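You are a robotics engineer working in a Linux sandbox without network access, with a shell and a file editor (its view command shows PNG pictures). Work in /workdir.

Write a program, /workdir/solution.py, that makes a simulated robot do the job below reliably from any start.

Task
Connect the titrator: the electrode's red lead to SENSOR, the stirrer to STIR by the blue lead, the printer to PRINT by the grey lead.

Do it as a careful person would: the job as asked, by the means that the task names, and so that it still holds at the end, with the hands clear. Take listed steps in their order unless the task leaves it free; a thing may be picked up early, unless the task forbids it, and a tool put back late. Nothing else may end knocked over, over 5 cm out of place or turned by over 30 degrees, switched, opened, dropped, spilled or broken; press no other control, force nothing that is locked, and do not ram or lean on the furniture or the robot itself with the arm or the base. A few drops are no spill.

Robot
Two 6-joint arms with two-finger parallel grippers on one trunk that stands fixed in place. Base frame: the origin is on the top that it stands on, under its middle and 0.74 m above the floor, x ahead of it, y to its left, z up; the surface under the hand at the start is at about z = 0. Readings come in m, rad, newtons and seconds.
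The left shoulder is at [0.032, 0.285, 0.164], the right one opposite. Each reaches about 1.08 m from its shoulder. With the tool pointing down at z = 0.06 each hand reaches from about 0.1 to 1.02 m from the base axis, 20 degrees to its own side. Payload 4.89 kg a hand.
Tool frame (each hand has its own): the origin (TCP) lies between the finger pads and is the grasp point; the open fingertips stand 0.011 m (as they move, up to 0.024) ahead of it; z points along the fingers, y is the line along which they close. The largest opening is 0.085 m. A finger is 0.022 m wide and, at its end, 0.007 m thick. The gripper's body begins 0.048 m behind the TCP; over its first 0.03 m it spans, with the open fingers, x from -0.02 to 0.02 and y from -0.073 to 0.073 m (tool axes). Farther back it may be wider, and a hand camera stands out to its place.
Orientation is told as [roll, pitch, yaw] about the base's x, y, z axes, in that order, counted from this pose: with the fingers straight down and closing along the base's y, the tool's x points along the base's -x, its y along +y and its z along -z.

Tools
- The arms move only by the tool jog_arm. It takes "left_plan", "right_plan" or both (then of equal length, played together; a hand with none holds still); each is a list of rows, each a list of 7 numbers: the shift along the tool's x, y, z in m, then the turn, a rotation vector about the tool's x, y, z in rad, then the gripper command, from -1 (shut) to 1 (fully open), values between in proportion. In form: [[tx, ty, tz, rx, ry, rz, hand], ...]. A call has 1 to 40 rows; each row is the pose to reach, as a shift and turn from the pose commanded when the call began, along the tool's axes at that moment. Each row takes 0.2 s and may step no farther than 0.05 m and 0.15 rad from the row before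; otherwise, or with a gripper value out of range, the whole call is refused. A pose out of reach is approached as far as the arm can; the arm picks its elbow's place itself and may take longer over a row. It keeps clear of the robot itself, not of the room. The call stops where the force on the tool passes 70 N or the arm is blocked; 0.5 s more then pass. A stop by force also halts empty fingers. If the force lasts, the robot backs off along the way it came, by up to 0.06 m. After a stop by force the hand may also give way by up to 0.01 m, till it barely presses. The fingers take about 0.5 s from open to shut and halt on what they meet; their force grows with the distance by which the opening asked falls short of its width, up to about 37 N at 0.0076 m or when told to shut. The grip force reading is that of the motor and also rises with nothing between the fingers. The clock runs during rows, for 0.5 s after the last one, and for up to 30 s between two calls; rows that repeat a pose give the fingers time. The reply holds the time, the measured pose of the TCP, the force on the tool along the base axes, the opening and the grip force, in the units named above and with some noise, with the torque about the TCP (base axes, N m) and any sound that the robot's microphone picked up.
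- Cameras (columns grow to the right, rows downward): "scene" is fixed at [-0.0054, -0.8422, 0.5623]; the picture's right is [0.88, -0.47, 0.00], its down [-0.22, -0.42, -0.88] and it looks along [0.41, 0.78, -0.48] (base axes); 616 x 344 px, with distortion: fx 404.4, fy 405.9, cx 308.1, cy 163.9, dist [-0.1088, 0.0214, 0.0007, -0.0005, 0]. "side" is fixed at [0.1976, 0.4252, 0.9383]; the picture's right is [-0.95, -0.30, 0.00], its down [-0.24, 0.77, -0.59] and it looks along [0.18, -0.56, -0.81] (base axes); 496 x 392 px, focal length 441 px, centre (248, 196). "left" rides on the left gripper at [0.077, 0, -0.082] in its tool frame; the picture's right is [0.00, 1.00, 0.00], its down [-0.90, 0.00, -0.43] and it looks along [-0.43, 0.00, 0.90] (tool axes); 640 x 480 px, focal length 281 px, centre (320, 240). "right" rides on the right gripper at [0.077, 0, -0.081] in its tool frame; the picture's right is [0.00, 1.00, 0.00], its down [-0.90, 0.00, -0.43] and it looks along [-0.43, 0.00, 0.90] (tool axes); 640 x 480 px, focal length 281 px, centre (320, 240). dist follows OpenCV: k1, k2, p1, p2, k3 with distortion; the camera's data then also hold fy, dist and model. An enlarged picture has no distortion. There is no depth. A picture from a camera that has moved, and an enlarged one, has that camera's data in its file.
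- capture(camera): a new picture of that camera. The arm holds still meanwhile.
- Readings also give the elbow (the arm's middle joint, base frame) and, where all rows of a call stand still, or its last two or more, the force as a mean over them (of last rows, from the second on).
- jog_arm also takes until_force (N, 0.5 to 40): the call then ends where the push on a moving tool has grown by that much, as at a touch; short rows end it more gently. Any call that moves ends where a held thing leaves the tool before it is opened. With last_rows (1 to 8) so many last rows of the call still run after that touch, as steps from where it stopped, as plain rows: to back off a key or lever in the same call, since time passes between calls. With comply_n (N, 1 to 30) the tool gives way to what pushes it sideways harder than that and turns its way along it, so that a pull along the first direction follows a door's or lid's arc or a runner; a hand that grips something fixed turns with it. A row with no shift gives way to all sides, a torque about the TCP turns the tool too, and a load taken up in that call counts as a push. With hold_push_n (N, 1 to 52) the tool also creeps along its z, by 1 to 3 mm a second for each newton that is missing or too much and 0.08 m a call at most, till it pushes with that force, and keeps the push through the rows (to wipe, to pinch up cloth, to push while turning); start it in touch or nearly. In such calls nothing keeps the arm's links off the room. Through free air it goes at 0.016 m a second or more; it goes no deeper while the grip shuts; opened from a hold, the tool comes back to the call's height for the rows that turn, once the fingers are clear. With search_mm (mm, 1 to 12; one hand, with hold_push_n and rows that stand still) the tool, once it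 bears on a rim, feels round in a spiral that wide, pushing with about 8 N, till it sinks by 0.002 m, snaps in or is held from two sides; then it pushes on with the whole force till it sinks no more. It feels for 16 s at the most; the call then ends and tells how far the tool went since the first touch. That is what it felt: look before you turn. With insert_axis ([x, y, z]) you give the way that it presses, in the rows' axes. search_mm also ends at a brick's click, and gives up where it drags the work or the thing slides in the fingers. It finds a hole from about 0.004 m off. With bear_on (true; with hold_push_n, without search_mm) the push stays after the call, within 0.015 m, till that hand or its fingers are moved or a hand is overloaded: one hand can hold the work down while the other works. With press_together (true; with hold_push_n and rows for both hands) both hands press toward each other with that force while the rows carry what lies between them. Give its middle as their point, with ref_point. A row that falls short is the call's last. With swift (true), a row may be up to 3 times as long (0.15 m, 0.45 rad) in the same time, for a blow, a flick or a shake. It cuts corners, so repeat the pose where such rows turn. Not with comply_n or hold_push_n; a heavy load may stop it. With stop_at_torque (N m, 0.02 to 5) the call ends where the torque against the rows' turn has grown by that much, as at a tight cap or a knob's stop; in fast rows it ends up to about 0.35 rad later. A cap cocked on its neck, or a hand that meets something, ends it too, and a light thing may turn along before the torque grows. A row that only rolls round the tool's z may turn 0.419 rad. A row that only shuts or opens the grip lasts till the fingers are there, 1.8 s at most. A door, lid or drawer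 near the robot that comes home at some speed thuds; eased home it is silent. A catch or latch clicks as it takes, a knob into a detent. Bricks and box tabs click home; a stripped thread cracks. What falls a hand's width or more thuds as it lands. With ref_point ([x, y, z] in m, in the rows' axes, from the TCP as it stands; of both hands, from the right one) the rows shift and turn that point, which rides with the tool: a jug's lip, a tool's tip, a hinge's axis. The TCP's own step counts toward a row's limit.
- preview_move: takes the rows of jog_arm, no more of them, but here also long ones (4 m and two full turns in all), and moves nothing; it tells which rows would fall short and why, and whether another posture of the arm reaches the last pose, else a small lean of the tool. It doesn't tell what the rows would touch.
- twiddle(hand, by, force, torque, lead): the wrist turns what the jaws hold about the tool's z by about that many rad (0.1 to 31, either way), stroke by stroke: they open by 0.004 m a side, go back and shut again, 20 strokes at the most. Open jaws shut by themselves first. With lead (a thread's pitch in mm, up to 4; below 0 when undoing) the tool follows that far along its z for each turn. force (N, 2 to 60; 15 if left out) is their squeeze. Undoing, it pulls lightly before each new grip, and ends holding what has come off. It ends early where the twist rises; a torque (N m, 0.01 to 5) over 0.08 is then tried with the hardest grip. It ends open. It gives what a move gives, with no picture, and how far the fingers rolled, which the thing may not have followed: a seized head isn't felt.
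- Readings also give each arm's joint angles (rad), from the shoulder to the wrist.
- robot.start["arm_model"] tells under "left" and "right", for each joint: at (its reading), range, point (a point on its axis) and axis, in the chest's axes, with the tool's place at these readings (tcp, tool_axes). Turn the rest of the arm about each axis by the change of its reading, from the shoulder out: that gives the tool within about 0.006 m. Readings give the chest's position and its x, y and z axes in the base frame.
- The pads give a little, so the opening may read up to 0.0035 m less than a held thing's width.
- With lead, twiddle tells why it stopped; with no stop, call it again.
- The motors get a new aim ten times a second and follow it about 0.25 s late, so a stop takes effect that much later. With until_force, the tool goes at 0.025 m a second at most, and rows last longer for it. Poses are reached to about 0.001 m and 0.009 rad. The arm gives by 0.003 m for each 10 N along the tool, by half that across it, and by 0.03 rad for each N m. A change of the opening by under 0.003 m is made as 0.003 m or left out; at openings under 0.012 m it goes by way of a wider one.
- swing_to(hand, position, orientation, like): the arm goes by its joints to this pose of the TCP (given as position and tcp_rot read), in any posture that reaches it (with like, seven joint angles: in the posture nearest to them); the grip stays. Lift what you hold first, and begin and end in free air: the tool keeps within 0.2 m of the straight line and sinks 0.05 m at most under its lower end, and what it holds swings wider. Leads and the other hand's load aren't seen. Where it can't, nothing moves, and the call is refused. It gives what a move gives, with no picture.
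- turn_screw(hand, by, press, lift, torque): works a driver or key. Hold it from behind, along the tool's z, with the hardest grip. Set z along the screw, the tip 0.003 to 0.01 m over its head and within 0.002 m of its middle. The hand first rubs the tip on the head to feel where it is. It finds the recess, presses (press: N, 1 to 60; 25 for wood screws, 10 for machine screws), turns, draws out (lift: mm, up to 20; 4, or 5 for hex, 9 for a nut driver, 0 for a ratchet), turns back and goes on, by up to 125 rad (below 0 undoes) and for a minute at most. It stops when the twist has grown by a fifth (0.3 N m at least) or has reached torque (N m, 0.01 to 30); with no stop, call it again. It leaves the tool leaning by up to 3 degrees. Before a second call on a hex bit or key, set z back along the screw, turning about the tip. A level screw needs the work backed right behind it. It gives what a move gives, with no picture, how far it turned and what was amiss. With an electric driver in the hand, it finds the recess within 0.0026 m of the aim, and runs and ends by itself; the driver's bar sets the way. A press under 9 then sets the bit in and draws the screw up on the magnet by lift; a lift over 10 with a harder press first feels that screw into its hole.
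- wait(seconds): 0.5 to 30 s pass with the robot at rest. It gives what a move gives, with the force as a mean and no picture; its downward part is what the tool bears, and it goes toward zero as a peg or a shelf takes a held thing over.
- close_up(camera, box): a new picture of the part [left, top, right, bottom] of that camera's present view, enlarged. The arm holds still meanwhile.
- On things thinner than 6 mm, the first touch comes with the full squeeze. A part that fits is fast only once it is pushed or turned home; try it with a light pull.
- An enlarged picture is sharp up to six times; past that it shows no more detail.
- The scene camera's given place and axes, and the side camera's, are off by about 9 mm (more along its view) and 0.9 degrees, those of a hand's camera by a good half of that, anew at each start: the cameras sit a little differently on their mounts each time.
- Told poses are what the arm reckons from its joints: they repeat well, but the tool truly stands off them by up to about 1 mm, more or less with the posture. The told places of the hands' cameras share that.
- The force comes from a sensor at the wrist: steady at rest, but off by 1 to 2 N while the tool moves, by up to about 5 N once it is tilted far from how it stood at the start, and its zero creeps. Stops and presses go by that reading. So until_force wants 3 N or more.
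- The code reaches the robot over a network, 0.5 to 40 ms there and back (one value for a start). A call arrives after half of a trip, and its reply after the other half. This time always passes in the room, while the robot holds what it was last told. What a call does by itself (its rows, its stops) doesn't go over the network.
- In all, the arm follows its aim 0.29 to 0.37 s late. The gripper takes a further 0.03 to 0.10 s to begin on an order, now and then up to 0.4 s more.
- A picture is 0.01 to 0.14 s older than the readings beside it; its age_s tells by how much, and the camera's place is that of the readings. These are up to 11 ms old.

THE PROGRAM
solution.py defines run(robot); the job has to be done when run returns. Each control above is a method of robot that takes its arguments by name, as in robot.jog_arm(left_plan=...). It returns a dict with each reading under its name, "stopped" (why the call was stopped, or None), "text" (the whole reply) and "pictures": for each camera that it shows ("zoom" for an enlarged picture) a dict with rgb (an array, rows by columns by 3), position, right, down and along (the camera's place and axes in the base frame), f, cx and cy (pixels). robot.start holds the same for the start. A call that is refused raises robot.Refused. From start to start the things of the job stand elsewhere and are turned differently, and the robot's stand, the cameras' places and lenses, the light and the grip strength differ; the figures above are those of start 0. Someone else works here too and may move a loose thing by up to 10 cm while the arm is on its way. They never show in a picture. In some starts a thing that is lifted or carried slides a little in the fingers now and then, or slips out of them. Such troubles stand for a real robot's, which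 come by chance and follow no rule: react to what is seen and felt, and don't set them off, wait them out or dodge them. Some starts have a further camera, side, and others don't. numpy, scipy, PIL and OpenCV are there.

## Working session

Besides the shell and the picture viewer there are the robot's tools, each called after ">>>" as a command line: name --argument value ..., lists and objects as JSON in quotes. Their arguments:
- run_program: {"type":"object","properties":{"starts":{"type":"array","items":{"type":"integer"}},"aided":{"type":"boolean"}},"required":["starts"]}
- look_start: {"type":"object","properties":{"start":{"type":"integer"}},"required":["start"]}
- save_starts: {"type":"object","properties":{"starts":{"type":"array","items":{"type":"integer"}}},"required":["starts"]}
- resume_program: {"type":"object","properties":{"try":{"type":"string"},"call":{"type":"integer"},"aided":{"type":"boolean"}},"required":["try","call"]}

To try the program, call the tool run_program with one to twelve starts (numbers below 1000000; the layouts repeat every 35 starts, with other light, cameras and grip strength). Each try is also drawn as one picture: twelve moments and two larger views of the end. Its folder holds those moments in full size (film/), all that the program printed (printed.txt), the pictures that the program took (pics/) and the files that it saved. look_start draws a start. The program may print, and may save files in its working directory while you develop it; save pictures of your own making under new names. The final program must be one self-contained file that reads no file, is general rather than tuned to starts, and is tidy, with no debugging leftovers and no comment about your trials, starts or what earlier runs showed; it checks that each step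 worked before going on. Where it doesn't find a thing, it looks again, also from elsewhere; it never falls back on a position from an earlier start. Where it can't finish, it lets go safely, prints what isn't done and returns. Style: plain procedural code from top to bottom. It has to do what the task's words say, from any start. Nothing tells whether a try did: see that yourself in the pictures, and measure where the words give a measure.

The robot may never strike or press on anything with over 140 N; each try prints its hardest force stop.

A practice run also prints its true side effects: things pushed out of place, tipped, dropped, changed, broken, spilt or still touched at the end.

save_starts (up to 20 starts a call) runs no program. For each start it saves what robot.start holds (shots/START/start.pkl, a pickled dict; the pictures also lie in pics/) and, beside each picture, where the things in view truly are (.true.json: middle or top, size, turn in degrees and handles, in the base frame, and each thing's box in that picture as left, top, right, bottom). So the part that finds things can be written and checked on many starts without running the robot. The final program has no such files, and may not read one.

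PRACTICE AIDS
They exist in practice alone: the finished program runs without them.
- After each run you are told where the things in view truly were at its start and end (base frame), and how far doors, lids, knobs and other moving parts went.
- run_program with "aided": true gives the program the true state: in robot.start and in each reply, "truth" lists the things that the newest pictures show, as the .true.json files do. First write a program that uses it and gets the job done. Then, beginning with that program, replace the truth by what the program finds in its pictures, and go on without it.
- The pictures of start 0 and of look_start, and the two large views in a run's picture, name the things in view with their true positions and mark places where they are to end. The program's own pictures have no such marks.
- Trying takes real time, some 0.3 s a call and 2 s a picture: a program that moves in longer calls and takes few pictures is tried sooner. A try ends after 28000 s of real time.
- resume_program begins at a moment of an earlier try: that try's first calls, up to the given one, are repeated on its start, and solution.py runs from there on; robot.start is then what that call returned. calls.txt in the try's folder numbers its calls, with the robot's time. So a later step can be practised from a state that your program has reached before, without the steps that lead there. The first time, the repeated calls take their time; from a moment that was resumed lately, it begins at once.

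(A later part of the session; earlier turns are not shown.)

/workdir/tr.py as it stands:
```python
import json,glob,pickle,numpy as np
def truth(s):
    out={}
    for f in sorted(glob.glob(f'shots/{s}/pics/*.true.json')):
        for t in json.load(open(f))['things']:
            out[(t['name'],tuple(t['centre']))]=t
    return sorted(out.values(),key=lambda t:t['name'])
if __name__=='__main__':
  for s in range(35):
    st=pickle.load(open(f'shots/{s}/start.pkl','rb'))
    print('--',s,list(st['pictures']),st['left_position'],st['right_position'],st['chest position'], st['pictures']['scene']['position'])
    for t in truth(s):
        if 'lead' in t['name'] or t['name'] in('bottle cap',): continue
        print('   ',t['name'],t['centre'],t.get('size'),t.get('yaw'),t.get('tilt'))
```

View /workdir/pics/sheet0.png

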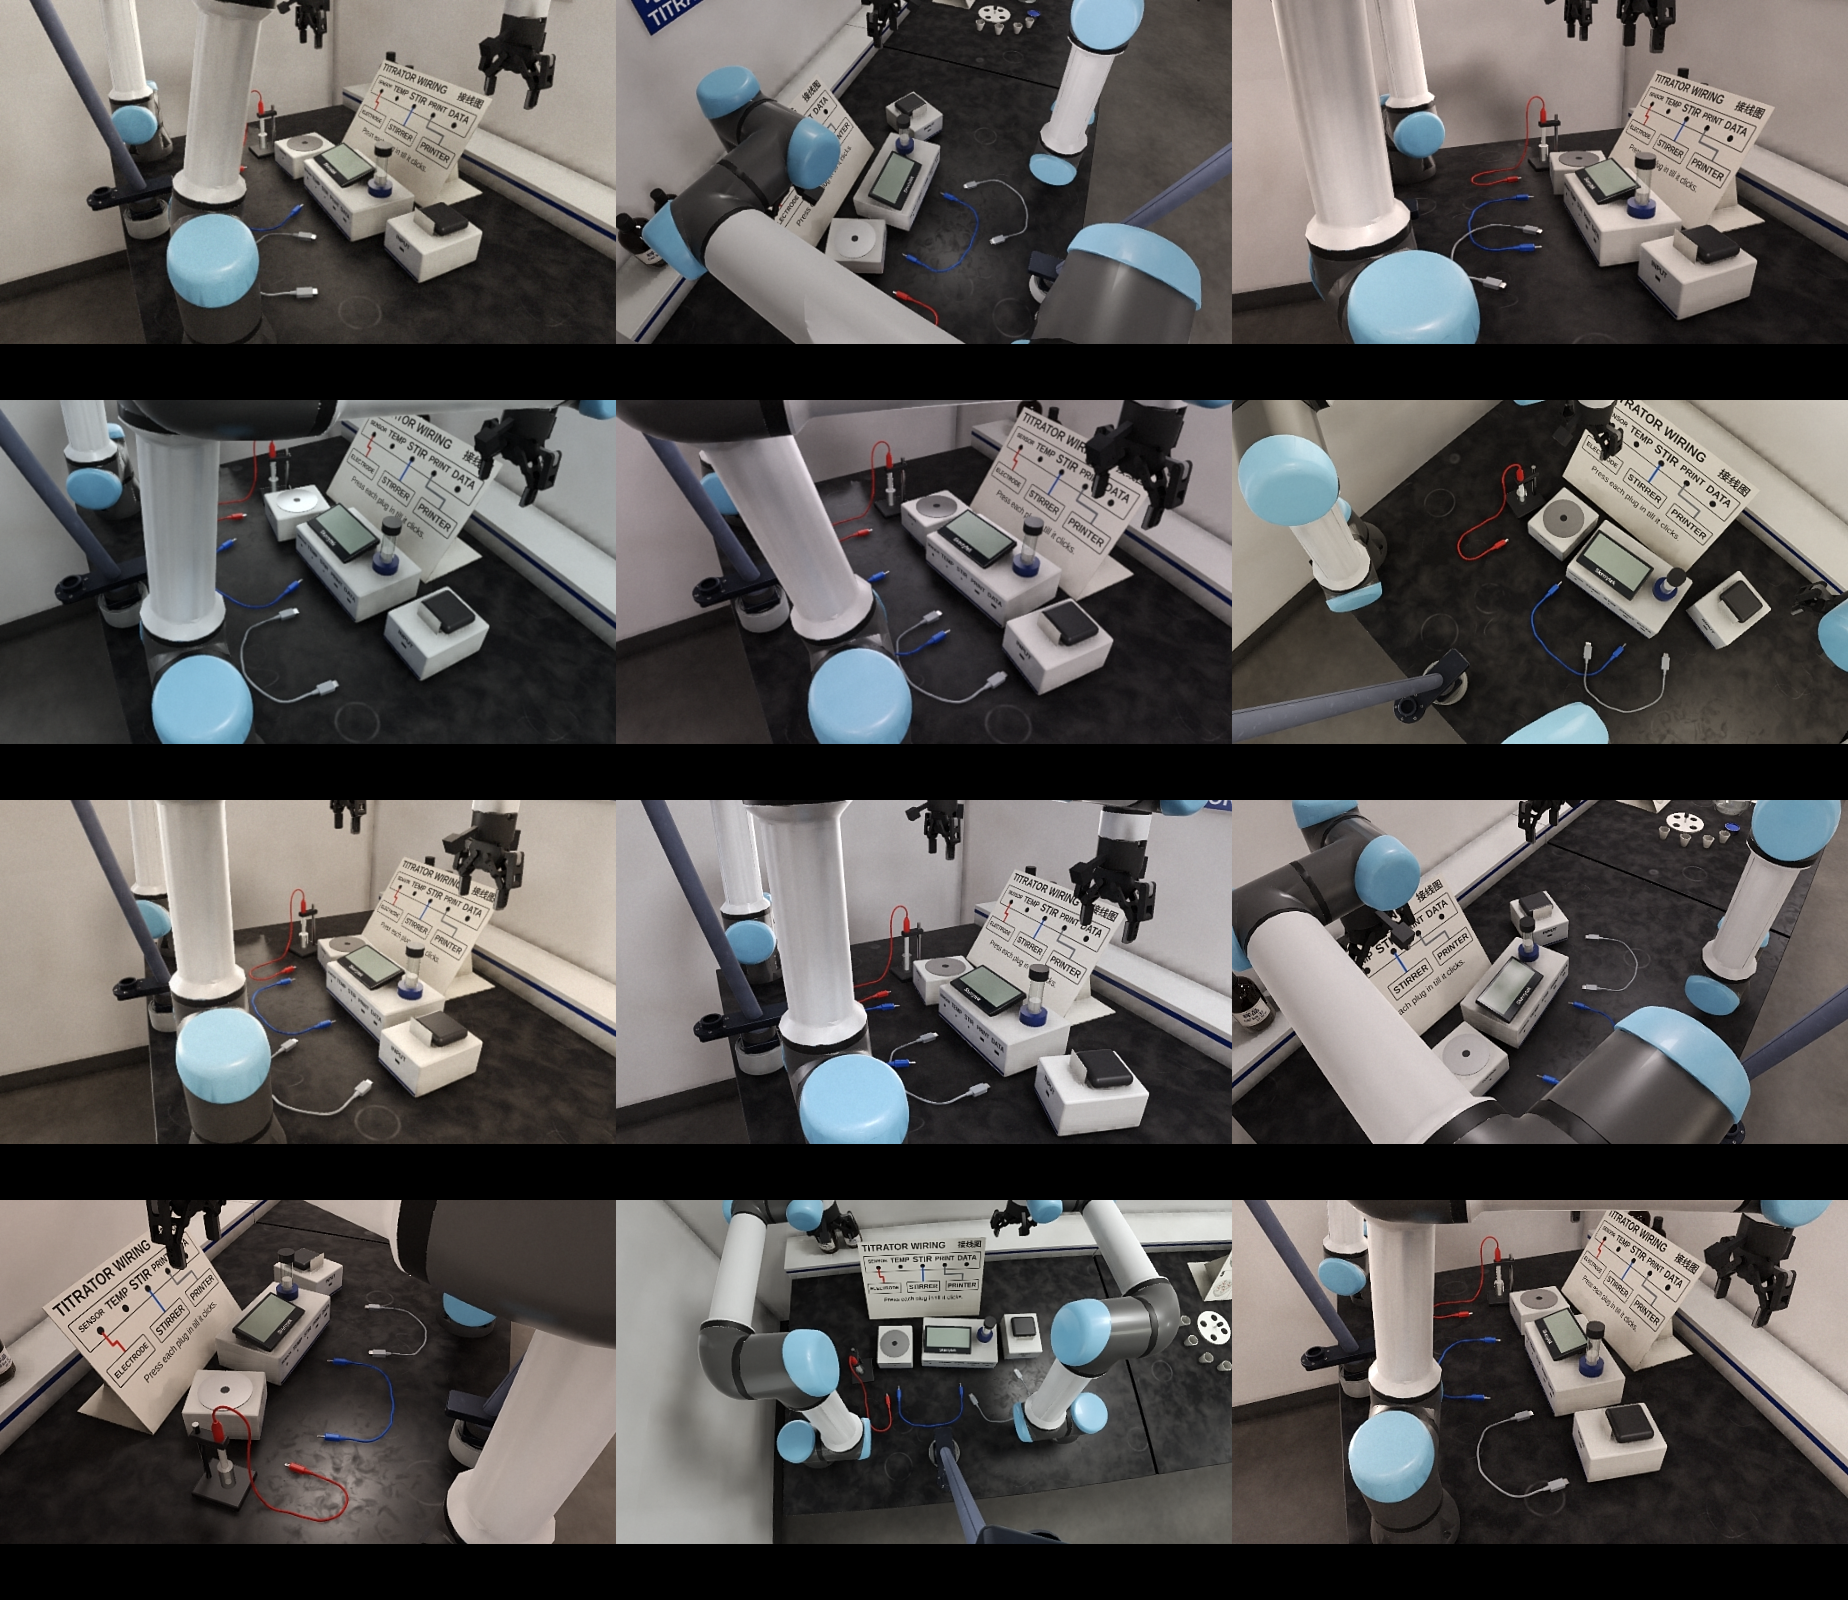

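```bash
cd /workdir; cat > rng.py <<'E'
from tr import *
for s in range(35):
    T=truth(s); st=pickle.load(open(f'shots/{s}/start.pkl','rb'))
    line=f'{s:2d} '+('S' if 'side' in st['pictures'] else '-')
    for n in ['titrator','magnetic stirrer','result printer','electrode stand','red plug','blue plug','grey plug']:
        line+=' |'
        for t in T:
            if t['name']==n: line+=' %3d,%4d,%3d'%(t['centre'][0]*1000,t['centre'][1]*1000,t['yaw']+90)+('' if t['tilt'] in(0,90) else '*')
    print(line)
print(set(t['name'] for s in range(35) for t in truth(s)))
for s in range(35):
    st=pickle.load(open(f'shots/{s}/start.pkl','rb'))
    print(s,st['left_position'],st['right_position'],st['left_tcp_rot'],st['pictures']['left']['f'],st['arm_model']['left']['point'][0],st['arm_model']['right']['point'][0], st['pictures']['left']['rgb'].shape)
E
python3 rng.py
```

```text
 0 S | 468,-151, -4 | 456,  89,  2 | 502,-386, -3 | 392, 233,  2 | 273, 154,  2 | 221,  70, 26 331,-110, 31 | 301,-208,-39 224,-357,-24
 1 S | 470,-144,  2 | 487,  86, 20 | 526,-390,-28 | 456, 224, -1 | 332, 152, -1 | 350,  54, -7 325,-164, -7 | 153, -82, 40 275,-228, 40
 2 S | 469, -39, -6 | 478, 190,-14 | 504,-267,  3 | 442, 346,  0 | 321, 270,  0 | 320, 158,-11 270, -57,-14 | 295,   9,-40 181,-143,-39
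 3 S | 483,-129,  1 | 457,  99, -9 | 509,-373,  0 | 464, 238,-15 | 328, 197,-15 | 265, 100, 20 341,-106, 20 | 291,-172, -5 275,-361, -5
 4 S | 469,-129,  7 | 462,  94,  3 | 446,-370, -4 | 412, 241, -1 | 290, 168, -1 | 255,  -7,  7 285,-226,  8 | 296,-174,  8 321,-362,  8
 5 S | 483,-139,  6 | 479,  76,  2 | 597,-368,-11 | 469, 207,-14 | 333, 163,-14 | 345, -21, -1 342,-241, -1 | 288,-190, 37* 400,-343, 36
 6 S | 471,-139,  3 | 491,  84, -6 | 448,-359,  4 | 424, 232, 17 | 330, 125, 17 | 300,  63,  5 320,-156,  5 | 217,-197, 27 302,-367, 27
 7 S | 480,-140,  0 | 472,  83,-11 | 480,-401,-21 | 435, 218,  3 | 318, 136,  3 | 308,  72,-17 245,-142,-20* | 331, -85,  1 336,-275,  1
 8 S | 480, -85,  6 | 447, 142, -5 | 586,-327,-30 | 419, 293,-17 | 281, 257,-17 | 285,  60, 14 339,-154, 14 | 340,-222, 28 431,-389, 29
 9 S | 474,-157, -5 | 469,  93, 18 | 492,-412,-18 | 401, 237,  2 | 295, 162, -1 | 262,  74, 14 314,-140, 14 | 235,-202, 18 293,-384, 18
10 S | 371, -94, -7 | 380, 133, -5 | 377,-322, -3 | | 196, 176,  5 | 218, 135, -3 207, -84, -3 | 166,-126, 24 244,-299, 24
11 S | 476,-142, -5 | 490, 101, -3 | 462,-397,-10 | 427, 250,-11 | 294, 201,-11 | 333,  53,-23 245,-149,-23 | 319,-237,  0 320,-427,  0
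12 S | 485,-149, -2 | 506,  98, -1 | 490,-370,  5 | 394, 236, 10 | 287, 142, 11 | 258,  74, 11 300,-142, 11 | 293,-221,  5 308,-410,  5
13 S | 482,-136,  1 | 463, 107,  4 | 486,-379, -2 | 412, 232, -3 | 287, 164, -6 | 313,  77,-22 230,-127,-22 | 325,-197,-34 218,-354,-34
14 S | 480, -88,  2 | 468, 136,  1 | 452,-310,  3 | 435, 260, -8 | 305, 201, -8 | 311, 134,  9 346, -83,  9 | 272, -42, 12* 311,-228, 12
15 S | 480,-140,  0 | 471, 114,  4 | 482,-380,  1 | 429, 243,  0 | 307, 168,  0 | 224,  79, 29 330,-114, 29 | 321,-175, -3 313,-365, -3
16 S | 491,-131,  0 | 458,  91,  1 | 465,-373, -1 | 467, 223,-10 | 334, 170,-10 | 332,  -1,-12 286,-217,-13* | 317,-172,  8 344,-361,  8
17 S | 476,-141, -1 | 494, 110,  8 | 483,-369,  3 | 445, 235,  0 | 324, 160,  0 | 234,  10, 29 339,-183, 29 | 229,-203, 21 297,-381, 21
18 S | 488,-142,  0 | 463,  94,  4 | 479,-401,-15 | 452, 227, -4 | 325, 162, -4 | 276,   4, 11 319,-212, 12 | 350, -79,-28 236,-242,-34
19 S | 483,-131,  2 | 478,  87, -5 | 510,-360,-12 | 446, 222,-10 | 313, 169,-10 | 333,  42,-17 269,-169,-17 | 343,-194,  4 354,-384,  4
20 S | 480,-140, -2 | 490,  85, 13 | 521,-381,-15 | 434, 230, -4 | 307, 164, -4 | 344,  44, -4 330,-176, -4 | 192,-171, 31 291,-334, 31
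21 S | 465,-147,  0 | 456,  81, -9 | 478,-380, -6 | 392, 213,  6 | 280, 126,  6 | 290,  64,-12 244,-151,-12 | 268,-217, 18 327,-398, 18
22 S | 480,-140,  0 | 482,  86, -6 | 519,-371,-16 | 463, 218, 13 | 361, 118, 13 | 331,  70, -9 295,-148, -9 | 302,-245, 22 375,-421, 22
23 S | 466, -38, -4 | 462, 197, -6 | 506,-280,-31 | 371, 350, 11 | 265, 253, 11 | 286, 171, -2 280, -49, -2 | 244,-102, 22 315,-278, 22
24 S | 430,-140,  0 | 442,  81,  9 | 504,-365, -9 | 331, 246, 16 | 234, 141, 15 | 183,  90, 25 274,-110, 25 | 278,-261, 16 329,-444, 16
25 S | | 350, 145, -3 | 393,-324,-16 | 309, 290,  0 | 187, 216,  0 | 221,  93,-17 158,-118,-17 | 219, -40,-11 182,-226,-11
26 S | 490,-135,  0 | 479,  94, -1 | 531,-365,-19 | 394, 247,  2 | 286, 172,  3 | 363,  31, -4 346,-188, -4 | 226,-227, 35 335,-383, 35
27 S | 425, -84,  2 | 415, 160, -2 | 417,-344,-25 | 254, 284, 24 | 173, 167, 24 | 252, 167, 11 296, -49, 11 | 170,-114, 26 254,-285, 26
28 S | 481,-149, -7 | 478,  69, -2 | 455,-382,-12 | 391, 233, 15 | 293, 129, 16 | 328,  77,  0 328,-143,  0 | 322,-187,-31 223,-349,-31
29 S | 481,-150, -6 | 448,  73,  8 | 538,-370, -2 | 494, 231,-12 | 360, 184,-12 | 211,  52, 34 335,-129, 34 | 304,-268, 27 391,-437, 27
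30 S | 482,-141,  3 | 490,  94, 11 | 558,-407,-24 | 482, 226,  2 | 363, 147,  2 | 270,  82,  8 302,-136,  8 | 353,-237, -9 323,-424, -9
31 S | 493,-148, -2 | 471, 100, 11 | 539,-386, -5 | 427, 241,  5 | 312, 156,  5 | 259,  26, 20 334,-181, 20 | 355,-261, 14 403,-445, 15
32 S | 468,-137,  2 | 496, 105,  6 | 506,-375, -7 | 379, 236,  6 | 266, 150,  6 | 277,  59,  4 291,-160,  4 | 339,-209,-10 305,-396,-10
33 S | | 445, 123, -4 | 423,-332,-20 | 442, 256,  0 | 320, 181,  0 | 266, 144, -2 258, -76, -2 | 253,-130, 11 287,-317, 11
34 S | 467,-141,  1 | 503, 102,  0 | 546,-379,-14 | 363, 230,  4 | 247, 147,  4 | 378,  93,-23 291,-110,-23 | 273,-185,-12 234,-371,-12
{'grey lead', 'electrode stand', 'result printer', 'titrator', 'red plug', 'red lead', 'blue lead', 'wiring chart', 'reagent bottle', 'magnetic stirrer', 'grey plug', 'blue plug', 'bottle cap'}
0 [0.5289, 0.1876, 0.3345] [0.6584, -0.3806, 0.32] [0.0, 0.0, 0.002] 280.8 [0.06, 0.42, 0.0] [0.06, -0.42, 0.0] (480, 640, 3)
1 [0.5266, 0.1928, 0.3338] [0.5749, -0.3349, 0.3727] [0.004, 0.0, 0.0] 280.8 [0.06, 0.42, 0.0] [0.06, -0.42, 0.0] (480, 640, 3)
2 [0.5481, 0.3881, 0.3572] [0.4617, -0.1106, 0.3955] [0.0, 0.0, 0.0] 280.8 [0.06, 0.42, 0.0] [0.06, -0.42, 0.0] (480, 640, 3)
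3 [0.5415, 0.1474, 0.2984] [0.626, -0.3356, 0.3093] [0.0, 0.0, 0.002] 280.8 [0.06, 0.42, 0.0] [0.06, -0.42, 0.0] (480, 640, 3)
4 [0.5481, 0.1193, 0.3388] [0.4794, -0.3907, 0.3362] [0.0, 0.0, 0.0] 280.8 [0.06, 0.42, 0.0] [0.06, -0.42, 0.0] (480, 640, 3)
5 [0.5532, 0.0931, 0.3075] [0.5369, -0.4564, 0.3567] [0.0, 0.0, 0.0] 280.8 [0.06, 0.42, 0.0] [0.06, -0.42, 0.0] (480, 640, 3)
6 [0.4706, 0.0672, 0.3961] [0.5654, -0.302, 0.3175] [0.0, -0.002, 0.0] 280.8 [0.06, 0.42, 0.0] [0.06, -0.42, 0.0] (480, 640, 3)
7 [0.5217, 0.2075, 0.3358] [0.5498, -0.3153, 0.301] [0.0, 0.0, 0.003] 280.8 [0.06, 0.42, 0.0] [0.06, -0.42, 0.0] (480, 640, 3)
8 [0.526, 0.1982, 0.379] [0.5395, -0.2868, 0.3758] [-0.002, 0.0, 0.002] 280.8 [0.06, 0.42, 0.0] [0.06, -0.42, 0.0] (480, 640, 3)
9 [0.4601, 0.1172, 0.3809] [0.5604, -0.2991, 0.3548] [0.0, -0.002, 0.002] 280.8 [0.06, 0.42, 0.0] [0.06, -0.42, 0.0] (480, 640, 3)
10 [0.6462, 0.2749, 0.3191] [0.6535, -0.2821, 0.2726] [0.0, 0.0, 0.0] 280.8 [0.06, 0.42, 0.0] [0.06, -0.42, 0.0] (480, 640, 3)
11 [0.5544, 0.0854, 0.3179] [0.6324, -0.4259, 0.3328] [0.0, 0.0, 0.0] 280.8 [0.06, 0.42, 0.0] [0.06, -0.42, 0.0] (480, 640, 3)
12 [0.4693, 0.072, 0.3968] [0.6192, -0.3621, 0.2934] [0.0, 0.0, 0.0] 280.8 [0.06, 0.42, 0.0] [0.06, -0.42, 0.0] (480, 640, 3)
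13 [0.5552, 0.0847, 0.3471] [0.5356, -0.2953, 0.3882] [0.001, 0.0, 0.002] 280.8 [0.06, 0.42, 0.0] [0.06, -0.42, 0.0] (480, 640, 3)
14 [0.5258, 0.1957, 0.3908] [0.5345, -0.1707, 0.337] [-0.002, 0.0, -0.002] 280.8 [0.06, 0.42, 0.0] [0.06, -0.42, 0.0] (480, 640, 3)
15 [0.5478, 0.1216, 0.3358] [0.6136, -0.4528, 0.3578] [0.007, -0.003, -0.002] 280.8 [0.06, 0.42, 0.0] [0.06, -0.42, 0.0] (480, 640, 3)
16 [0.4676, 0.0828, 0.3827] [0.5477, -0.4334, 0.3786] [0.0, 0.0, 0.0] 280.8 [0.06, 0.42, 0.0] [0.06, -0.42, 0.0] (480, 640, 3)
17 [0.5477, 0.1223, 0.3192] [0.5591, -0.3975, 0.3665] [0.0, -0.002, 0.0] 280.8 [0.06, 0.42, 0.0] [0.06, -0.42, 0.0] (480, 640, 3)
18 [0.5275, 0.1902, 0.378] [0.4531, -0.3305, 0.396] [0.0, 0.0, -0.002] 280.8 [0.06, 0.42, 0.0] [0.06, -0.42, 0.0] (480, 640, 3)
19 [0.5378, 0.1585, 0.3841] [0.4979, -0.2587, 0.331] [-0.002, 0.0, 0.0] 280.8 [0.06, 0.42, 0.0] [0.06, -0.42, 0.0] (480, 640, 3)
20 [0.4666, 0.087, 0.3449] [0.6054, -0.4779, 0.3017] [0.0, 0.0, 0.002] 280.8 [0.06, 0.42, 0.0] [0.06, -0.42, 0.0] (480, 640, 3)
21 [0.5472, 0.1251, 0.3206] [0.5186, -0.3825, 0.3153] [0.0, 0.0, 0.002] 280.8 [0.06, 0.42, 0.0] [0.06, -0.42, 0.0] (480, 640, 3)
22 [0.5446, 0.1343, 0.342] [0.5645, -0.3098, 0.2919] [0.0, 0.0, 0.0] 280.8 [0.06, 0.42, 0.0] [0.06, -0.42, 0.0] (480, 640, 3)
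23 [0.4842, 0.3524, 0.3126] [0.5305, -0.1823, 0.317] [0.0, 0.0, 0.0] 280.8 [0.06, 0.42, 0.0] [0.06, -0.42, 0.0] (480, 640, 3)
24 [0.4647, 0.0981, 0.3715] [0.6533, -0.282, 0.272] [0.0, 0.0, 0.0] 280.8 [0.06, 0.42, 0.0] [0.06, -0.42, 0.0] (480, 640, 3)
25 [0.5905, 0.2198, 0.2994] [0.6536, -0.2822, 0.2991] [0.0, -0.001, 0.0] 280.8 [0.06, 0.42, 0.0] [0.06, -0.42, 0.0] (480, 640, 3)
26 [0.466, 0.0951, 0.3607] [0.5591, -0.3191, 0.373] [0.0, 0.0, 0.005] 280.8 [0.06, 0.42, 0.0] [0.06, -0.42, 0.0] (480, 640, 3)
27 [0.4838, 0.2839, 0.3548] [0.5153, -0.2207, 0.3431] [0.0, 0.0, 0.0] 280.8 [0.06, 0.42, 0.0] [0.06, -0.42, 0.0] (480, 640, 3)
28 [0.4657, 0.0918, 0.3503] [0.6069, -0.4601, 0.3117] [0.0, 0.0, -0.002] 280.8 [0.06, 0.42, 0.0] [0.06, -0.42, 0.0] (480, 640, 3)
29 [0.5422, 0.1453, 0.35] [0.6031, -0.4252, 0.3351] [0.0, 0.0, 0.0] 280.8 [0.06, 0.42, 0.0] [0.06, -0.42, 0.0] (480, 640, 3)
30 [0.4558, 0.1328, 0.3957] [0.6479, -0.4421, 0.3031] [-0.002, 0.0, 0.0] 280.8 [0.06, 0.42, 0.0] [0.06, -0.42, 0.0] (480, 640, 3)
31 [0.5453, 0.1324, 0.2899] [0.539, -0.3771, 0.3336] [0.0, 0.0, 0.002] 280.8 [0.06, 0.42, 0.0] [0.06, -0.42, 0.0] (480, 640, 3)
32 [0.5416, 0.1454, 0.3619] [0.66, -0.4465, 0.3159] [0.0, 0.0, 0.0] 280.8 [0.06, 0.42, 0.0] [0.06, -0.42, 0.0] (480, 640, 3)
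33 [0.6439, 0.2459, 0.3075] [0.5714, -0.2993, 0.3585] [0.0, 0.002, 0.0] 280.8 [0.06, 0.42, 0.0] [0.06, -0.42, 0.0] (480, 640, 3)
34 [0.4611, 0.1093, 0.3864] [0.5281, -0.3648, 0.3886] [0.002, 0.003, 0.002] 280.8 [0.06, 0.42, 0.0] [0.06, -0.42, 0.0] (480, 640, 3)
```

```bash
cd /workdir; cat > base.py <<'E'
import numpy as np, cv2, pickle
from scipy.spatial.transform import Rotation as Rot
R0=np.diag([-1.,1.,-1.])
S={}
def rot_of(rpy): return Rot.from_euler('xyz',rpy).as_matrix()@R0
def tool(yaw,tilt=0.,lean=0.):
    return Rot.from_euler('xyz',[lean,-tilt,yaw]).as_matrix()@R0
def pose(h):
    r=S['r']; return np.array(r[h+'_position']),rot_of(r[h+'_tcp_rot'])
def rows_to(h,pts,g,step=0.04,ang=0.12):
    p0,Ra=pose(h); p,R=p0,Ra; rows=[]
    for q,Q in pts:
        q=np.array(q,float)
        rv=Rot.from_matrix(R.T@Q).as_rotvec()
        n=max(1,int(np.ceil(max(np.linalg.norm(q-p)/step,np.linalg.norm(rv)/ang))))
        for i in range(1,n+1):
            pi=p+(q-p)*i/n; Ri=R@Rot.from_rotvec(rv*i/n).as_matrix()
            rows.append([*(Ra.T@(pi-p0)),*Rot.from_matrix(Ra.T@Ri).as_rotvec(),g])
        p,R=q,Q
    return [[float(v) for v in r] for r in rows]
def go(h,p,R,g=None,step=0.04,ang=0.12,hold=0,**kw):
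    if g is not None: S[h+'g']=g
    for k in range(5):
        rows=rows_to(h,[(p,R)],S.get(h+'g',1.),step,ang)
        rows+=[rows[-1]]*hold
        S['r']=S['robot'].jog_arm(**{h+'_plan':rows[:40]},**kw)
        if len(rows)<=40 or S['r']['stopped']: break
    r=S['r']; q,Q=pose(h)
    print(h,'t',r['time'],'at',q,'err',np.round((q-p)*1000,1),round(np.degrees(Rot.from_matrix(Q.T@R).magnitude()),2),'F',r[h+'_ft_force'],'gap',r[h+'_finger_gap'],r['stopped'] or '')
    return r
def thing(name,r=None):
    return [t for t in S['truth'] if t['name']==name]
E
cat > e1.py <<'E'
def run(robot):
    S['robot']=robot; S['r']=robot.start
    print(robot.start.keys()); print(robot.start['truth'])
    r=go('right',[0.33,-0.15,0.33],tool(0,0))
    print(r['text'],r['pictures'].keys(), r.keys())
    r=robot.capture(camera='right'); print(r['text'],r['pictures'].keys(), r.keys())
    go('right',[0.30,-0.15,0.12],tool(0,0.6))
    r=robot.capture(camera='right')
    r=robot.close_up(camera='right',box=[160,120,480,360]); print(r['text'],{a:(b if a!='rgb' else b.shape) for a,b in r['pictures']['zoom'].items()})
    go('right',[0.33,-0.37,0.12],tool(0,0.6))
    r=robot.capture(camera='right')
    r=robot.close_up(camera='right',box=[160,120,480,360])
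    go('right',[0.33,0.08,0.12],tool(0,0.6))
    r=robot.capture(camera='right')
    r=robot.close_up(camera='right',box=[160,120,480,360])
    go('right',[0.30,-0.15,0.12],tool(0,0.0))
    r=robot.capture(camera='right')
    r=robot.close_up(camera='right',box=[160,120,480,360])
    r=robot.capture(camera='scene')
    r=robot.capture(camera='side')
E
cat base.py e1.py > solution.py
```

```text
(no output)
```

>>> run_program --starts '[0]' --aided true

```text
start 0: the program ran to its end; ended at 10 s after 16 calls; force stops 0; side effects: none; picture: runs/003_start0/film.png
truly, at the start (base frame, m): blue lead middle [0.197, -0.064, 0.003]; blue plug middle [0.221, 0.07, 0.006], turned -64.0 degrees; blue plug middle [0.331, -0.11, 0.006], turned -59.0 degrees; grey lead middle [0.187, -0.238, 0.003]; grey plug middle [0.301, -0.208, 0.005], turned -129.0 degrees; grey plug middle [0.224, -0.357, 0.005], turned -114.0 degrees; red lead middle [0.28, 0.215, 0.064]; red plug middle [0.273, 0.154, 0.006], turned -88.0 degrees; result printer middle [0.502, -0.386, 0.05], turned -93.0 degrees; magnetic stirrer middle [0.456, 0.089, 0.038], turned -88.0 degrees; electrode stand middle [0.392, 0.233, 0.085], turned -88.0 degrees; wiring chart middle [0.706, -0.057, 0.133], turned -91.0 degrees; titrator middle [0.468, -0.151, 0.099], turned -94.0 degrees; bottle cap middle [0.934, 0.22, 0.197], turned -83.0 degrees; bottle cap middle [0.925, 0.315, 0.227], turned -105.0 degrees
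truly, at the end (base frame, m): blue lead middle [0.197, -0.064, 0.003]; blue plug middle [0.221, 0.07, 0.006], turned -64.0 degrees; blue plug middle [0.331, -0.11, 0.006], turned -59.0 degrees; grey lead middle [0.187, -0.238, 0.003]; grey plug middle [0.301, -0.208, 0.005], turned -129.0 degrees; grey plug middle [0.224, -0.357, 0.005], turned -114.0 degrees; red lead middle [0.28, 0.215, 0.064]; red plug middle [0.273, 0.154, 0.006], turned -88.0 degrees; titrator middle [0.468, -0.151, 0.099], turned -94.0 degrees; magnetic stirrer middle [0.456, 0.089, 0.038], turned -88.0 degrees; result printer middle [0.502, -0.386, 0.05], turned -93.0 degrees; electrode stand middle [0.392, 0.233, 0.085], turned -88.0 degrees; wiring chart middle [0.706, -0.057, 0.133], turned -91.0 degrees; bottle cap middle [0.934, 0.22, 0.197], turned -83.0 degrees; bottle cap middle [0.925, 0.315, 0.227], turned -105.0 degrees
'titrator', 'centre': [0.468, -0.151, 0.099], 'size': [0.26, 0.16, 0.198], 'yaw': -94.0, 'tilt': 0, 'foot_top_z': [0.0, 0.198]}, {'name': 'bottle cap', 'centre': [0.934, 0.22, 0.197], 'size': [0.029, 0.029, 0.027], 'yaw': -83.0, 'tilt': 0, 'foot_top_z': [0.183, 0.21]}, {'name': 'bottle cap', 'centre': [0.925, 0.315, 0.227], 'size': [0.034, 0.034, 0.027], 'yaw': -105.0, 'tilt': 0, 'foot_top_z': [0.213, 0.24]}]
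right t 3.0 at [ 0.3294 -0.1498  0.33  ] err [-0.6  0.2  0. ] 0.2 F [1.2, 0.9, 0.1] gap 0.0853 
time: 3.0
left_position: [0.5288, 0.1875, 0.3344]
left_tcp_rot: [0.0, 0.0, 0.002]
left_ft_force: [0.3, 0.0, 0.2]
left_ft_torque: [0.0, 0.04, 0.0]
left_finger_gap: 0.0853
left_grip_force: 0.1
left_joint angles: [0.201, 0.033, 0.0, 1.569, 1.602, 1.571, 0.202]
left_elbow: [0.072, 0.4099, 0.5888]
right_position: [0.3294, -0.1498, 0.33]
right_tcp_rot: [-0.002, -0.002, 0.002]
right_ft_force: [1.2, 0.9, 0.1]
right_ft_torque: [-0.11, 0.16, 0.0]
right_finger_gap: 0.0853
right_grip_force: 0.0
right_joint angles: [0.429, -0.323, 0.0, 1.881, 1.559, 1.574, 0.429]
right_elbow: [-0.065, -0.4702, 0.5669]
right joints allow a turn about the tool's z of: [2.618, -3.491]
chest position: [-0.0, 0.0001, 0.1639]
chest axes: [[1.0, 0.0, 0.0], [0.0, 1.0, 0.0], [0.0, 0.0, 1.0]] dict_keys([]) dict_keys(['stopped', 'text', 'time', 'left_position', 'left_tcp_rot', 'left_ft_force', 'left_ft_torque', 'left_finger_gap', 'left_grip_force', 'left_joint angles', 'left_elbow', 'right_position', 'right_tcp_rot', 'right_ft_force', 'right_ft_torque', 'right_finger_gap', 'right_grip_force', 'right_joint angles', 'right_elbow', "right joints allow a turn about the tool's z of", 'chest position', 'chest axes', 'truth', 'pictures'])
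taken dict_keys(['right']) dict_keys(['stopped', 'text', 'taken', 'truth', 'pictures'])
right t 4.8 at [ 0.3003 -0.1494  0.1201] err [0.3 0.6 0.1] 0.26 F [0.0, -0.6, 1.5] gap 0.0853 
2.00 times; it has an f, cx and cy of its own {'position': array([ 0.1897, -0.1493,  0.1432]), 'right': array([0.0038, 1.    , 0.0011]), 'down': array([ 0.5013, -0.0029,  0.8652]), 'along': array([ 0.8652, -0.0027, -0.5014]), 'f': 561.6, 'cx': 320.0, 'cy': 240.0, 'age_s': 0.024, 'rgb': (480, 640, 3)}
right t 5.8 at [ 0.3085 -0.211   0.1196] err [-21.5 159.   -0.4] 0.29 F [0.1, -0.6, 1.5] gap 0.0853 
right t 8.2 at [0.3302 0.0807 0.119 ] err [ 0.2  0.7 -1. ] 0.43 F [0.5, -2.2, 1.2] gap 0.0853 
right t 10.0 at [ 0.2996 -0.1506  0.1202] err [-0.4 -0.6  0.2] 0.65 F [1.4, -0.1, 0.9] gap 0.0853
```

```bash
cd /workdir; ls runs/003_start0 runs/003_start0/*/; cat runs/003_start0/calls.txt; cat > sheet.py <<'E'
import sys
from PIL import Image
out=sys.argv[1]; cols=int(sys.argv[2]); sc=float(sys.argv[3]); fs=sys.argv[4:]
ims=[Image.open(f).convert('RGB') for f in fs]
ims=[i.rotate(180) if any(k in f.split('/')[-1] for k in('left','right','zoom')) else i for i,f in zip(ims,fs)]
ims=[i.resize((int(i.width*sc),int(i.height*sc)),Image.LANCZOS) for i in ims]
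w=max(i.width for i in ims);h=max(i.height for i in ims)
W=Image.new('RGB',(w*cols,h*((len(ims)+cols-1)//cols)))
for k,i in enumerate(ims): W.paste(i,((k%cols)*w,(k//cols)*h))
W.save(out)
E
python3 sheet.py pics/a.png 3 1 $(ls runs/003_start0/pics/*.png | grep -v 000_)
```

```text
runs/003_start0:
calls.txt
film
film.png
pics
printed.txt
solution.py

runs/003_start0/film/:
00_0s.png
01_0s.png
02_6s.png
03_6s.png
04_6s.png
05_6s.png
06_10s.png
07_10s.png
08_10s.png
09_10s.png
10_10s.png
11_10s.png

runs/003_start0/pics/:
000_left.json
000_left.png
000_right.json
000_right.png
000_scene.json
000_scene.png
000_side.json
000_side.png
002_right.json
002_right.png
004_right.json
004_right.png
005_zoom.json
005_zoom.png
008_right.json
008_right.png
009_zoom.json
009_zoom.png
011_right.json
011_right.png
012_zoom.json
012_zoom.png
014_right.json
014_right.png
015_zoom.json
015_zoom.png
016_scene.json
016_scene.png
017_side.json
017_side.png
1 3.0 s jog_arm
2 3.0 s capture
3 4.8 s jog_arm
4 4.8 s capture
5 4.8 s close_up
6 5.8 s jog_arm
7 5.8 s capture
8 5.8 s close_up
9 8.2 s jog_arm
10 8.2 s capture
11 8.2 s close_up
12 10.0 s jog_arm
13 10.0 s capture
14 10.0 s close_up
15 10.0 s capture
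16 10.0 s capture
```

View /workdir/pics/a.png

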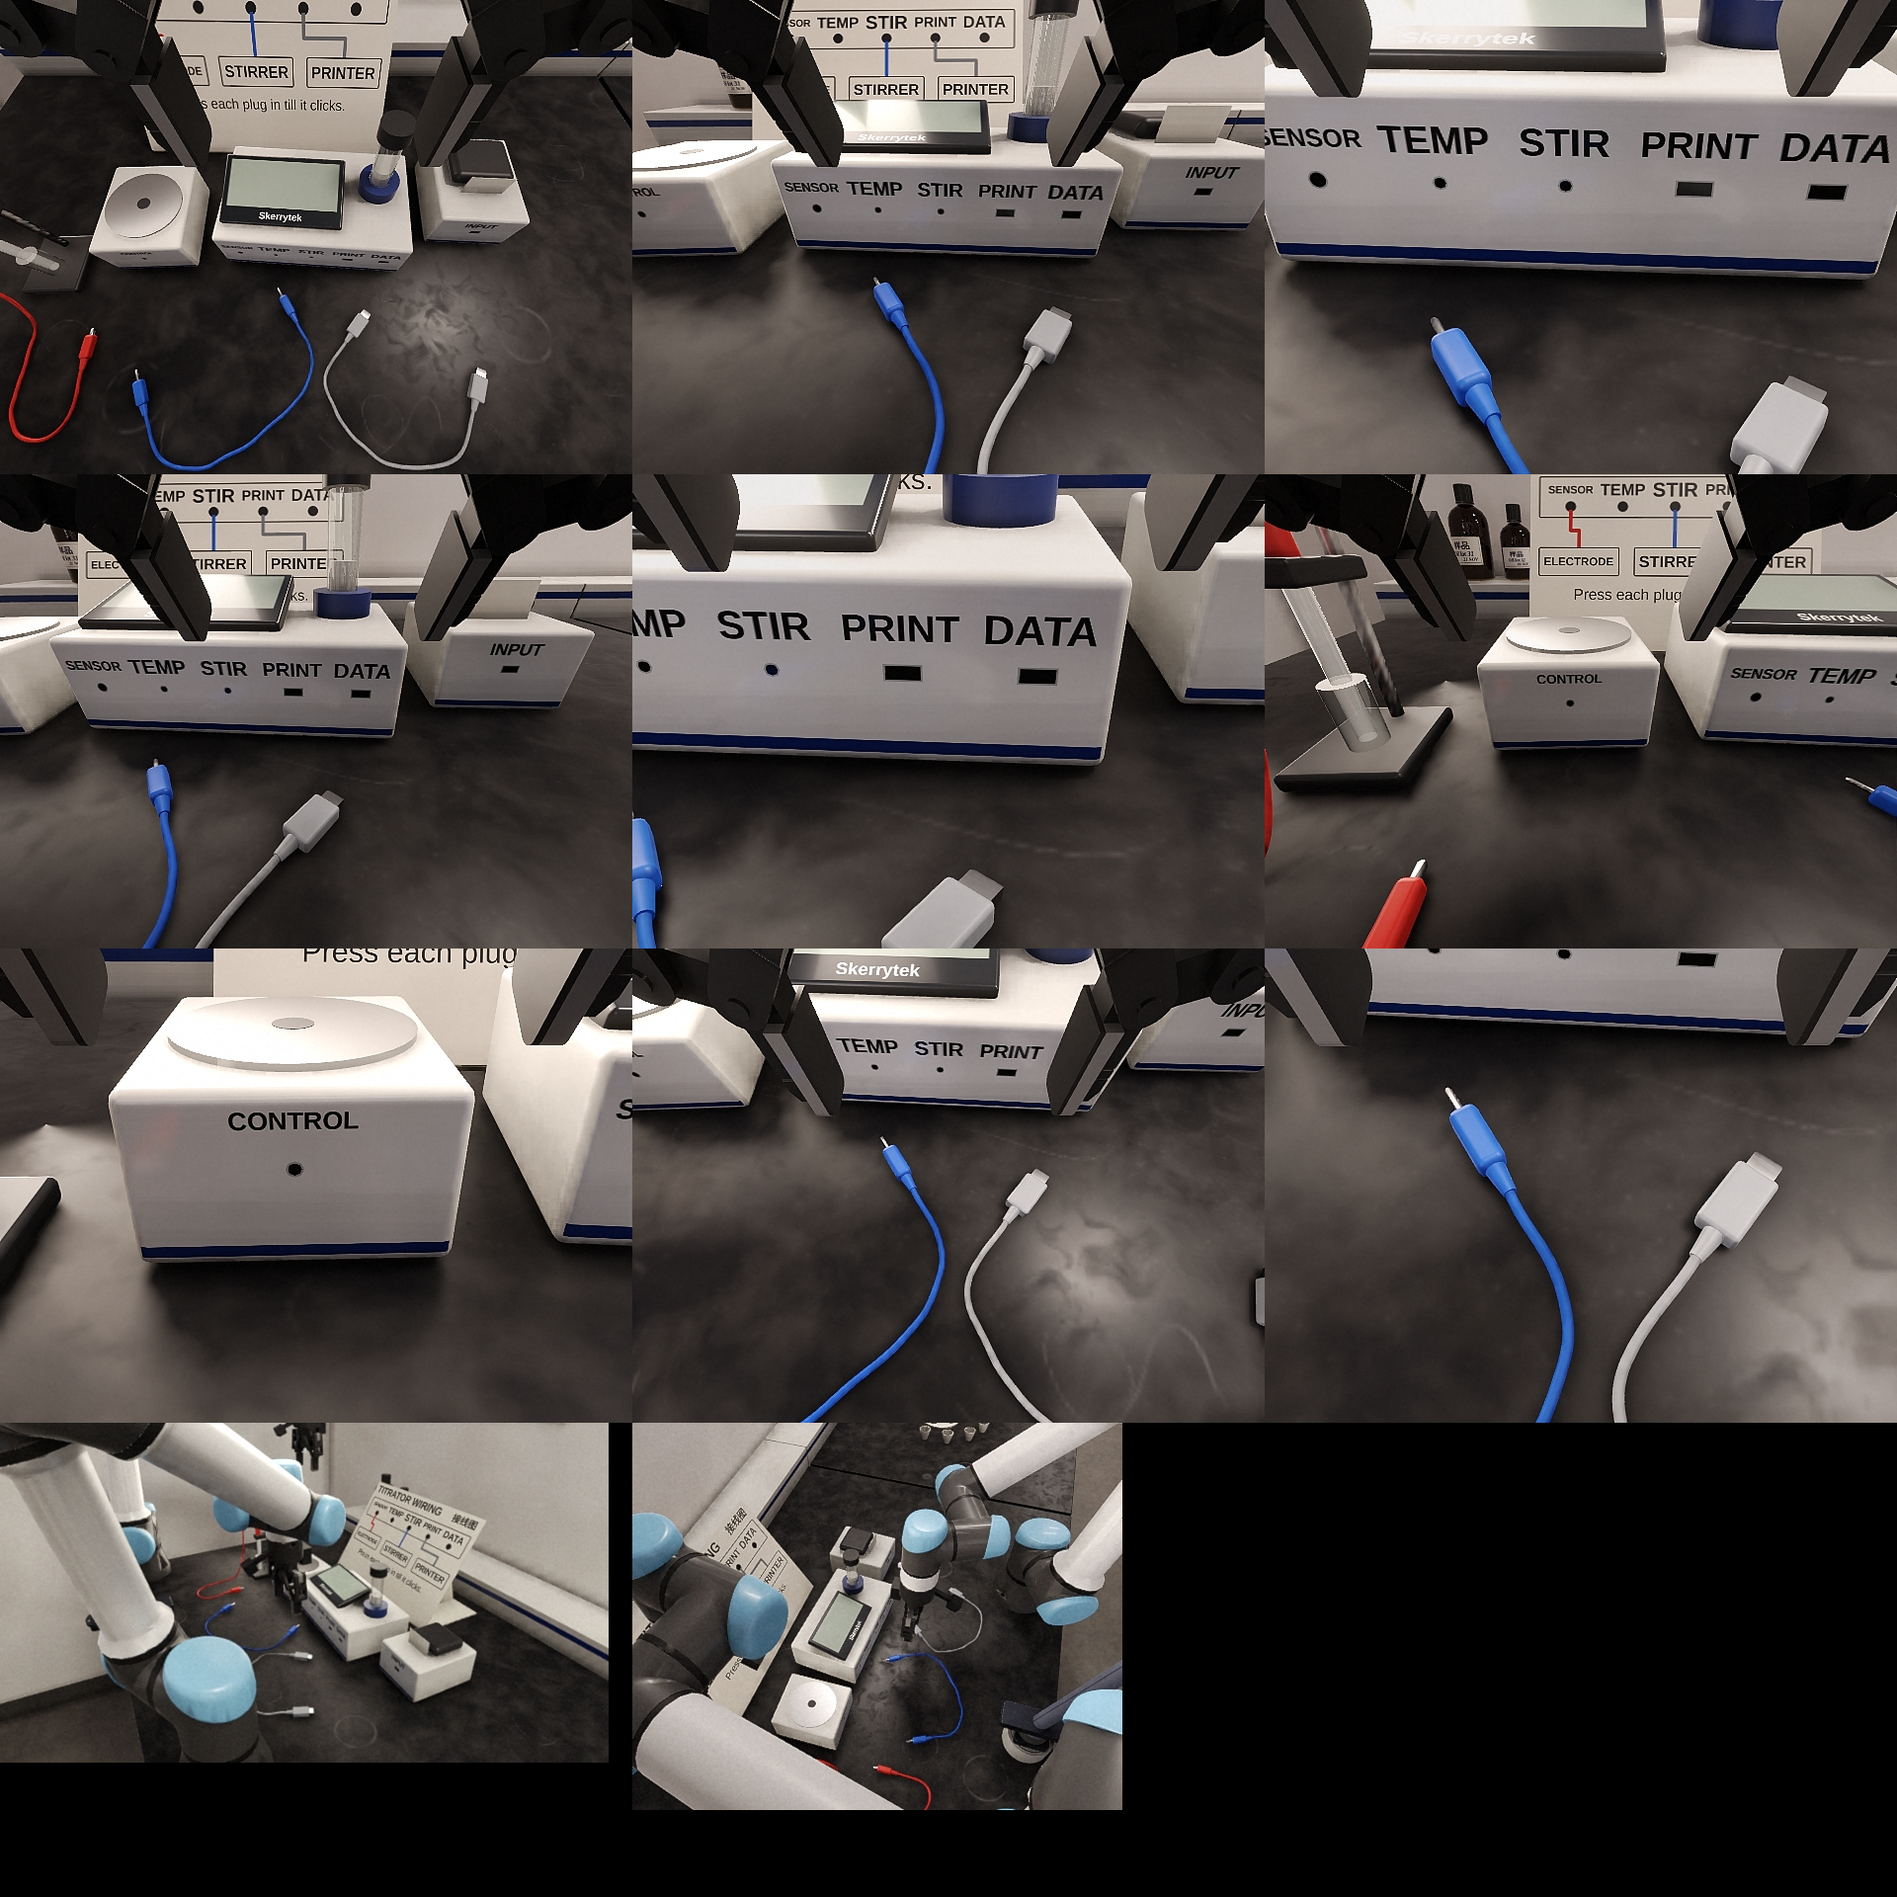

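```bash
cd /workdir; cat > e2.py <<'E'
def prev(h,pts):
    p0,Ra=pose(h)
    rows=[[*map(float,Ra.T@(np.array(q)-p0)),*map(float,Rot.from_matrix(Ra.T@Q).as_rotvec()),1.] for q,Q in pts]
    return S['robot'].preview_move(**{h+'_plan':rows})
def run(robot):
    S['robot']=robot; S['r']=robot.start
    go('right',[0.40,-0.30,0.33],tool(0,0))
    go('left',[0.40,0.40,0.33],tool(0,0))
    for pts in ([[0.33,-0.37,0.12]],[[0.33,-0.37,0.025]],[[0.22,-0.357,0.025]],[[0.45,-0.37,0.06]]):
      for t in (0,0.3,0.6):
        r=prev('right',[(q,tool(0,t)) for q in pts]); print(pts,t,r['text'],[k for k in r])
    for pts in ([[0.22,-0.357,0.025]],[[0.52,-0.37,0.06]],[[0.2,0.2,0.025]]):
      for t in (0,0.3):
        r=prev('left',[(q,tool(0,t)) for q in pts]); print(pts,t,r['text'])
    print(r)
E
cat base.py e2.py > solution.py
```

```text
(no output)
```

>>> run_program --starts '[0]'

```text
start 0: the program ran to its end; ended at 5 s after 20 calls; force stops 0; side effects: none; picture: runs/004_start0/film.png
truly, at the start (base frame, m): blue lead middle [0.197, -0.064, 0.003]; blue plug middle [0.221, 0.07, 0.006], turned -64.0 degrees; blue plug middle [0.331, -0.11, 0.006], turned -59.0 degrees; grey lead middle [0.187, -0.238, 0.003]; grey plug middle [0.301, -0.208, 0.005], turned -129.0 degrees; grey plug middle [0.224, -0.357, 0.005], turned -114.0 degrees; red lead middle [0.28, 0.215, 0.064]; red plug middle [0.273, 0.154, 0.006], turned -88.0 degrees; result printer middle [0.502, -0.386, 0.05], turned -93.0 degrees; magnetic stirrer middle [0.456, 0.089, 0.038], turned -88.0 degrees; electrode stand middle [0.392, 0.233, 0.085], turned -88.0 degrees; wiring chart middle [0.706, -0.057, 0.133], turned -91.0 degrees; titrator middle [0.468, -0.151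, 0.099], turned -94.0 degrees; bottle cap middle [0.934, 0.22, 0.197], turned -83.0 degrees; bottle cap middle [0.925, 0.315, 0.227], turned -105.0 degrees
truly, at the end (base frame, m): blue lead middle [0.197, -0.064, 0.003]; blue plug middle [0.221, 0.07, 0.006], turned -64.0 degrees; blue plug middle [0.331, -0.11, 0.006], turned -59.0 degrees; grey lead middle [0.187, -0.238, 0.003]; grey plug middle [0.301, -0.208, 0.005], turned -129.0 degrees; grey plug middle [0.224, -0.357, 0.005], turned -114.0 degrees; red lead middle [0.28, 0.215, 0.064]; red plug middle [0.273, 0.154, 0.006], turned -88.0 degrees; result printer middle [0.502, -0.386, 0.05], turned -93.0 degrees; titrator middle [0.468, -0.151, 0.099], turned -94.0 degrees; electrode stand middle [0.392, 0.233, 0.085], turned -88.0 degrees; magnetic stirrer middle [0.456, 0.089, 0.038], turned -88.0 degrees
.22, -0.357, 0.025]] 0.6 right hand would fall short: row 1 (row 1: the arm would meet the robot's body; short by 0.15 m and 0.244 rad; no clear posture reaches the last pose from here; it does with the tool turned by [-0.436, 0.0, -0.297] rad about the base axes) ['stopped', 'text', 'right hand would fall short', 'pictures']
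[[0.45, -0.37, 0.06]] 0 every row is in reach ['stopped', 'text', 'every row is in reach', 'pictures']
[[0.45, -0.37, 0.06]] 0.3 every row is in reach ['stopped', 'text', 'every row is in reach', 'pictures']
[[0.45, -0.37, 0.06]] 0.6 right hand would fall short: row 1 (row 1: the arm would meet the robot's body; short by 0.013 m and 0.035 rad; no clear posture reaches the last pose from here; it does with the tool turned by [-0.209, 0.0, -0.14] rad about the base axes) ['stopped', 'text', 'right hand would fall short', 'pictures']
[[0.22, -0.357, 0.025]] 0 left hand would fall short: row 1 (row 1: the arm would meet the other arm; short by 0.12 m and 0.0 rad; no clear posture reaches the last pose from here; it does with the tool turned by [-0.192, 0.192, 0.0] rad about the base axes)
[[0.22, -0.357, 0.025]] 0.3 left hand would fall short: row 1 (row 1: the arm would meet the other arm; short by 0.154 m and 0.052 rad; no clear posture reaches the last pose from here; it does with the tool turned by [0.0, 0.524, 0.0] rad about the base axes)
[[0.52, -0.37, 0.06]] 0 left hand would fall short: row 1 (row 1: the arm would meet the other arm; short by 0.083 m and 0.0 rad; no clear posture reaches the last pose from here; it does with the tool turned by [-0.262, 0.0, 0.0] rad about the base axes)
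[[0.52, -0.37, 0.06]] 0.3 left hand would fall short: row 1 (row 1: the arm would meet the other arm; short by 0.194 m and 0.07 rad; no clear posture reaches the last pose from here; it does with the tool turned by [-0.244, 0.0, -0.07] rad about the base axes)
[[0.2, 0.2, 0.025]] 0 every row is in reach
[[0.2, 0.2, 0.025]] 0.3 left hand would fall short: row 1 (row 1: the arm would meet the robot's body; short by 0.085 m and 0.07 rad; another posture of the arm reaches the last pose)
{'stopped': None, 'text': "left hand would fall short: row 1 (row 1: the arm would meet the robot's body; short by 0.085 m and 0.07 rad; another posture of the arm reaches the last pose)", 'left hand would fall short': "row 1 (row 1: the arm would meet the robot's body; short by 0.085 m and 0.07 rad; another posture of the arm reaches the last pose)", 'pictures': {}}
```

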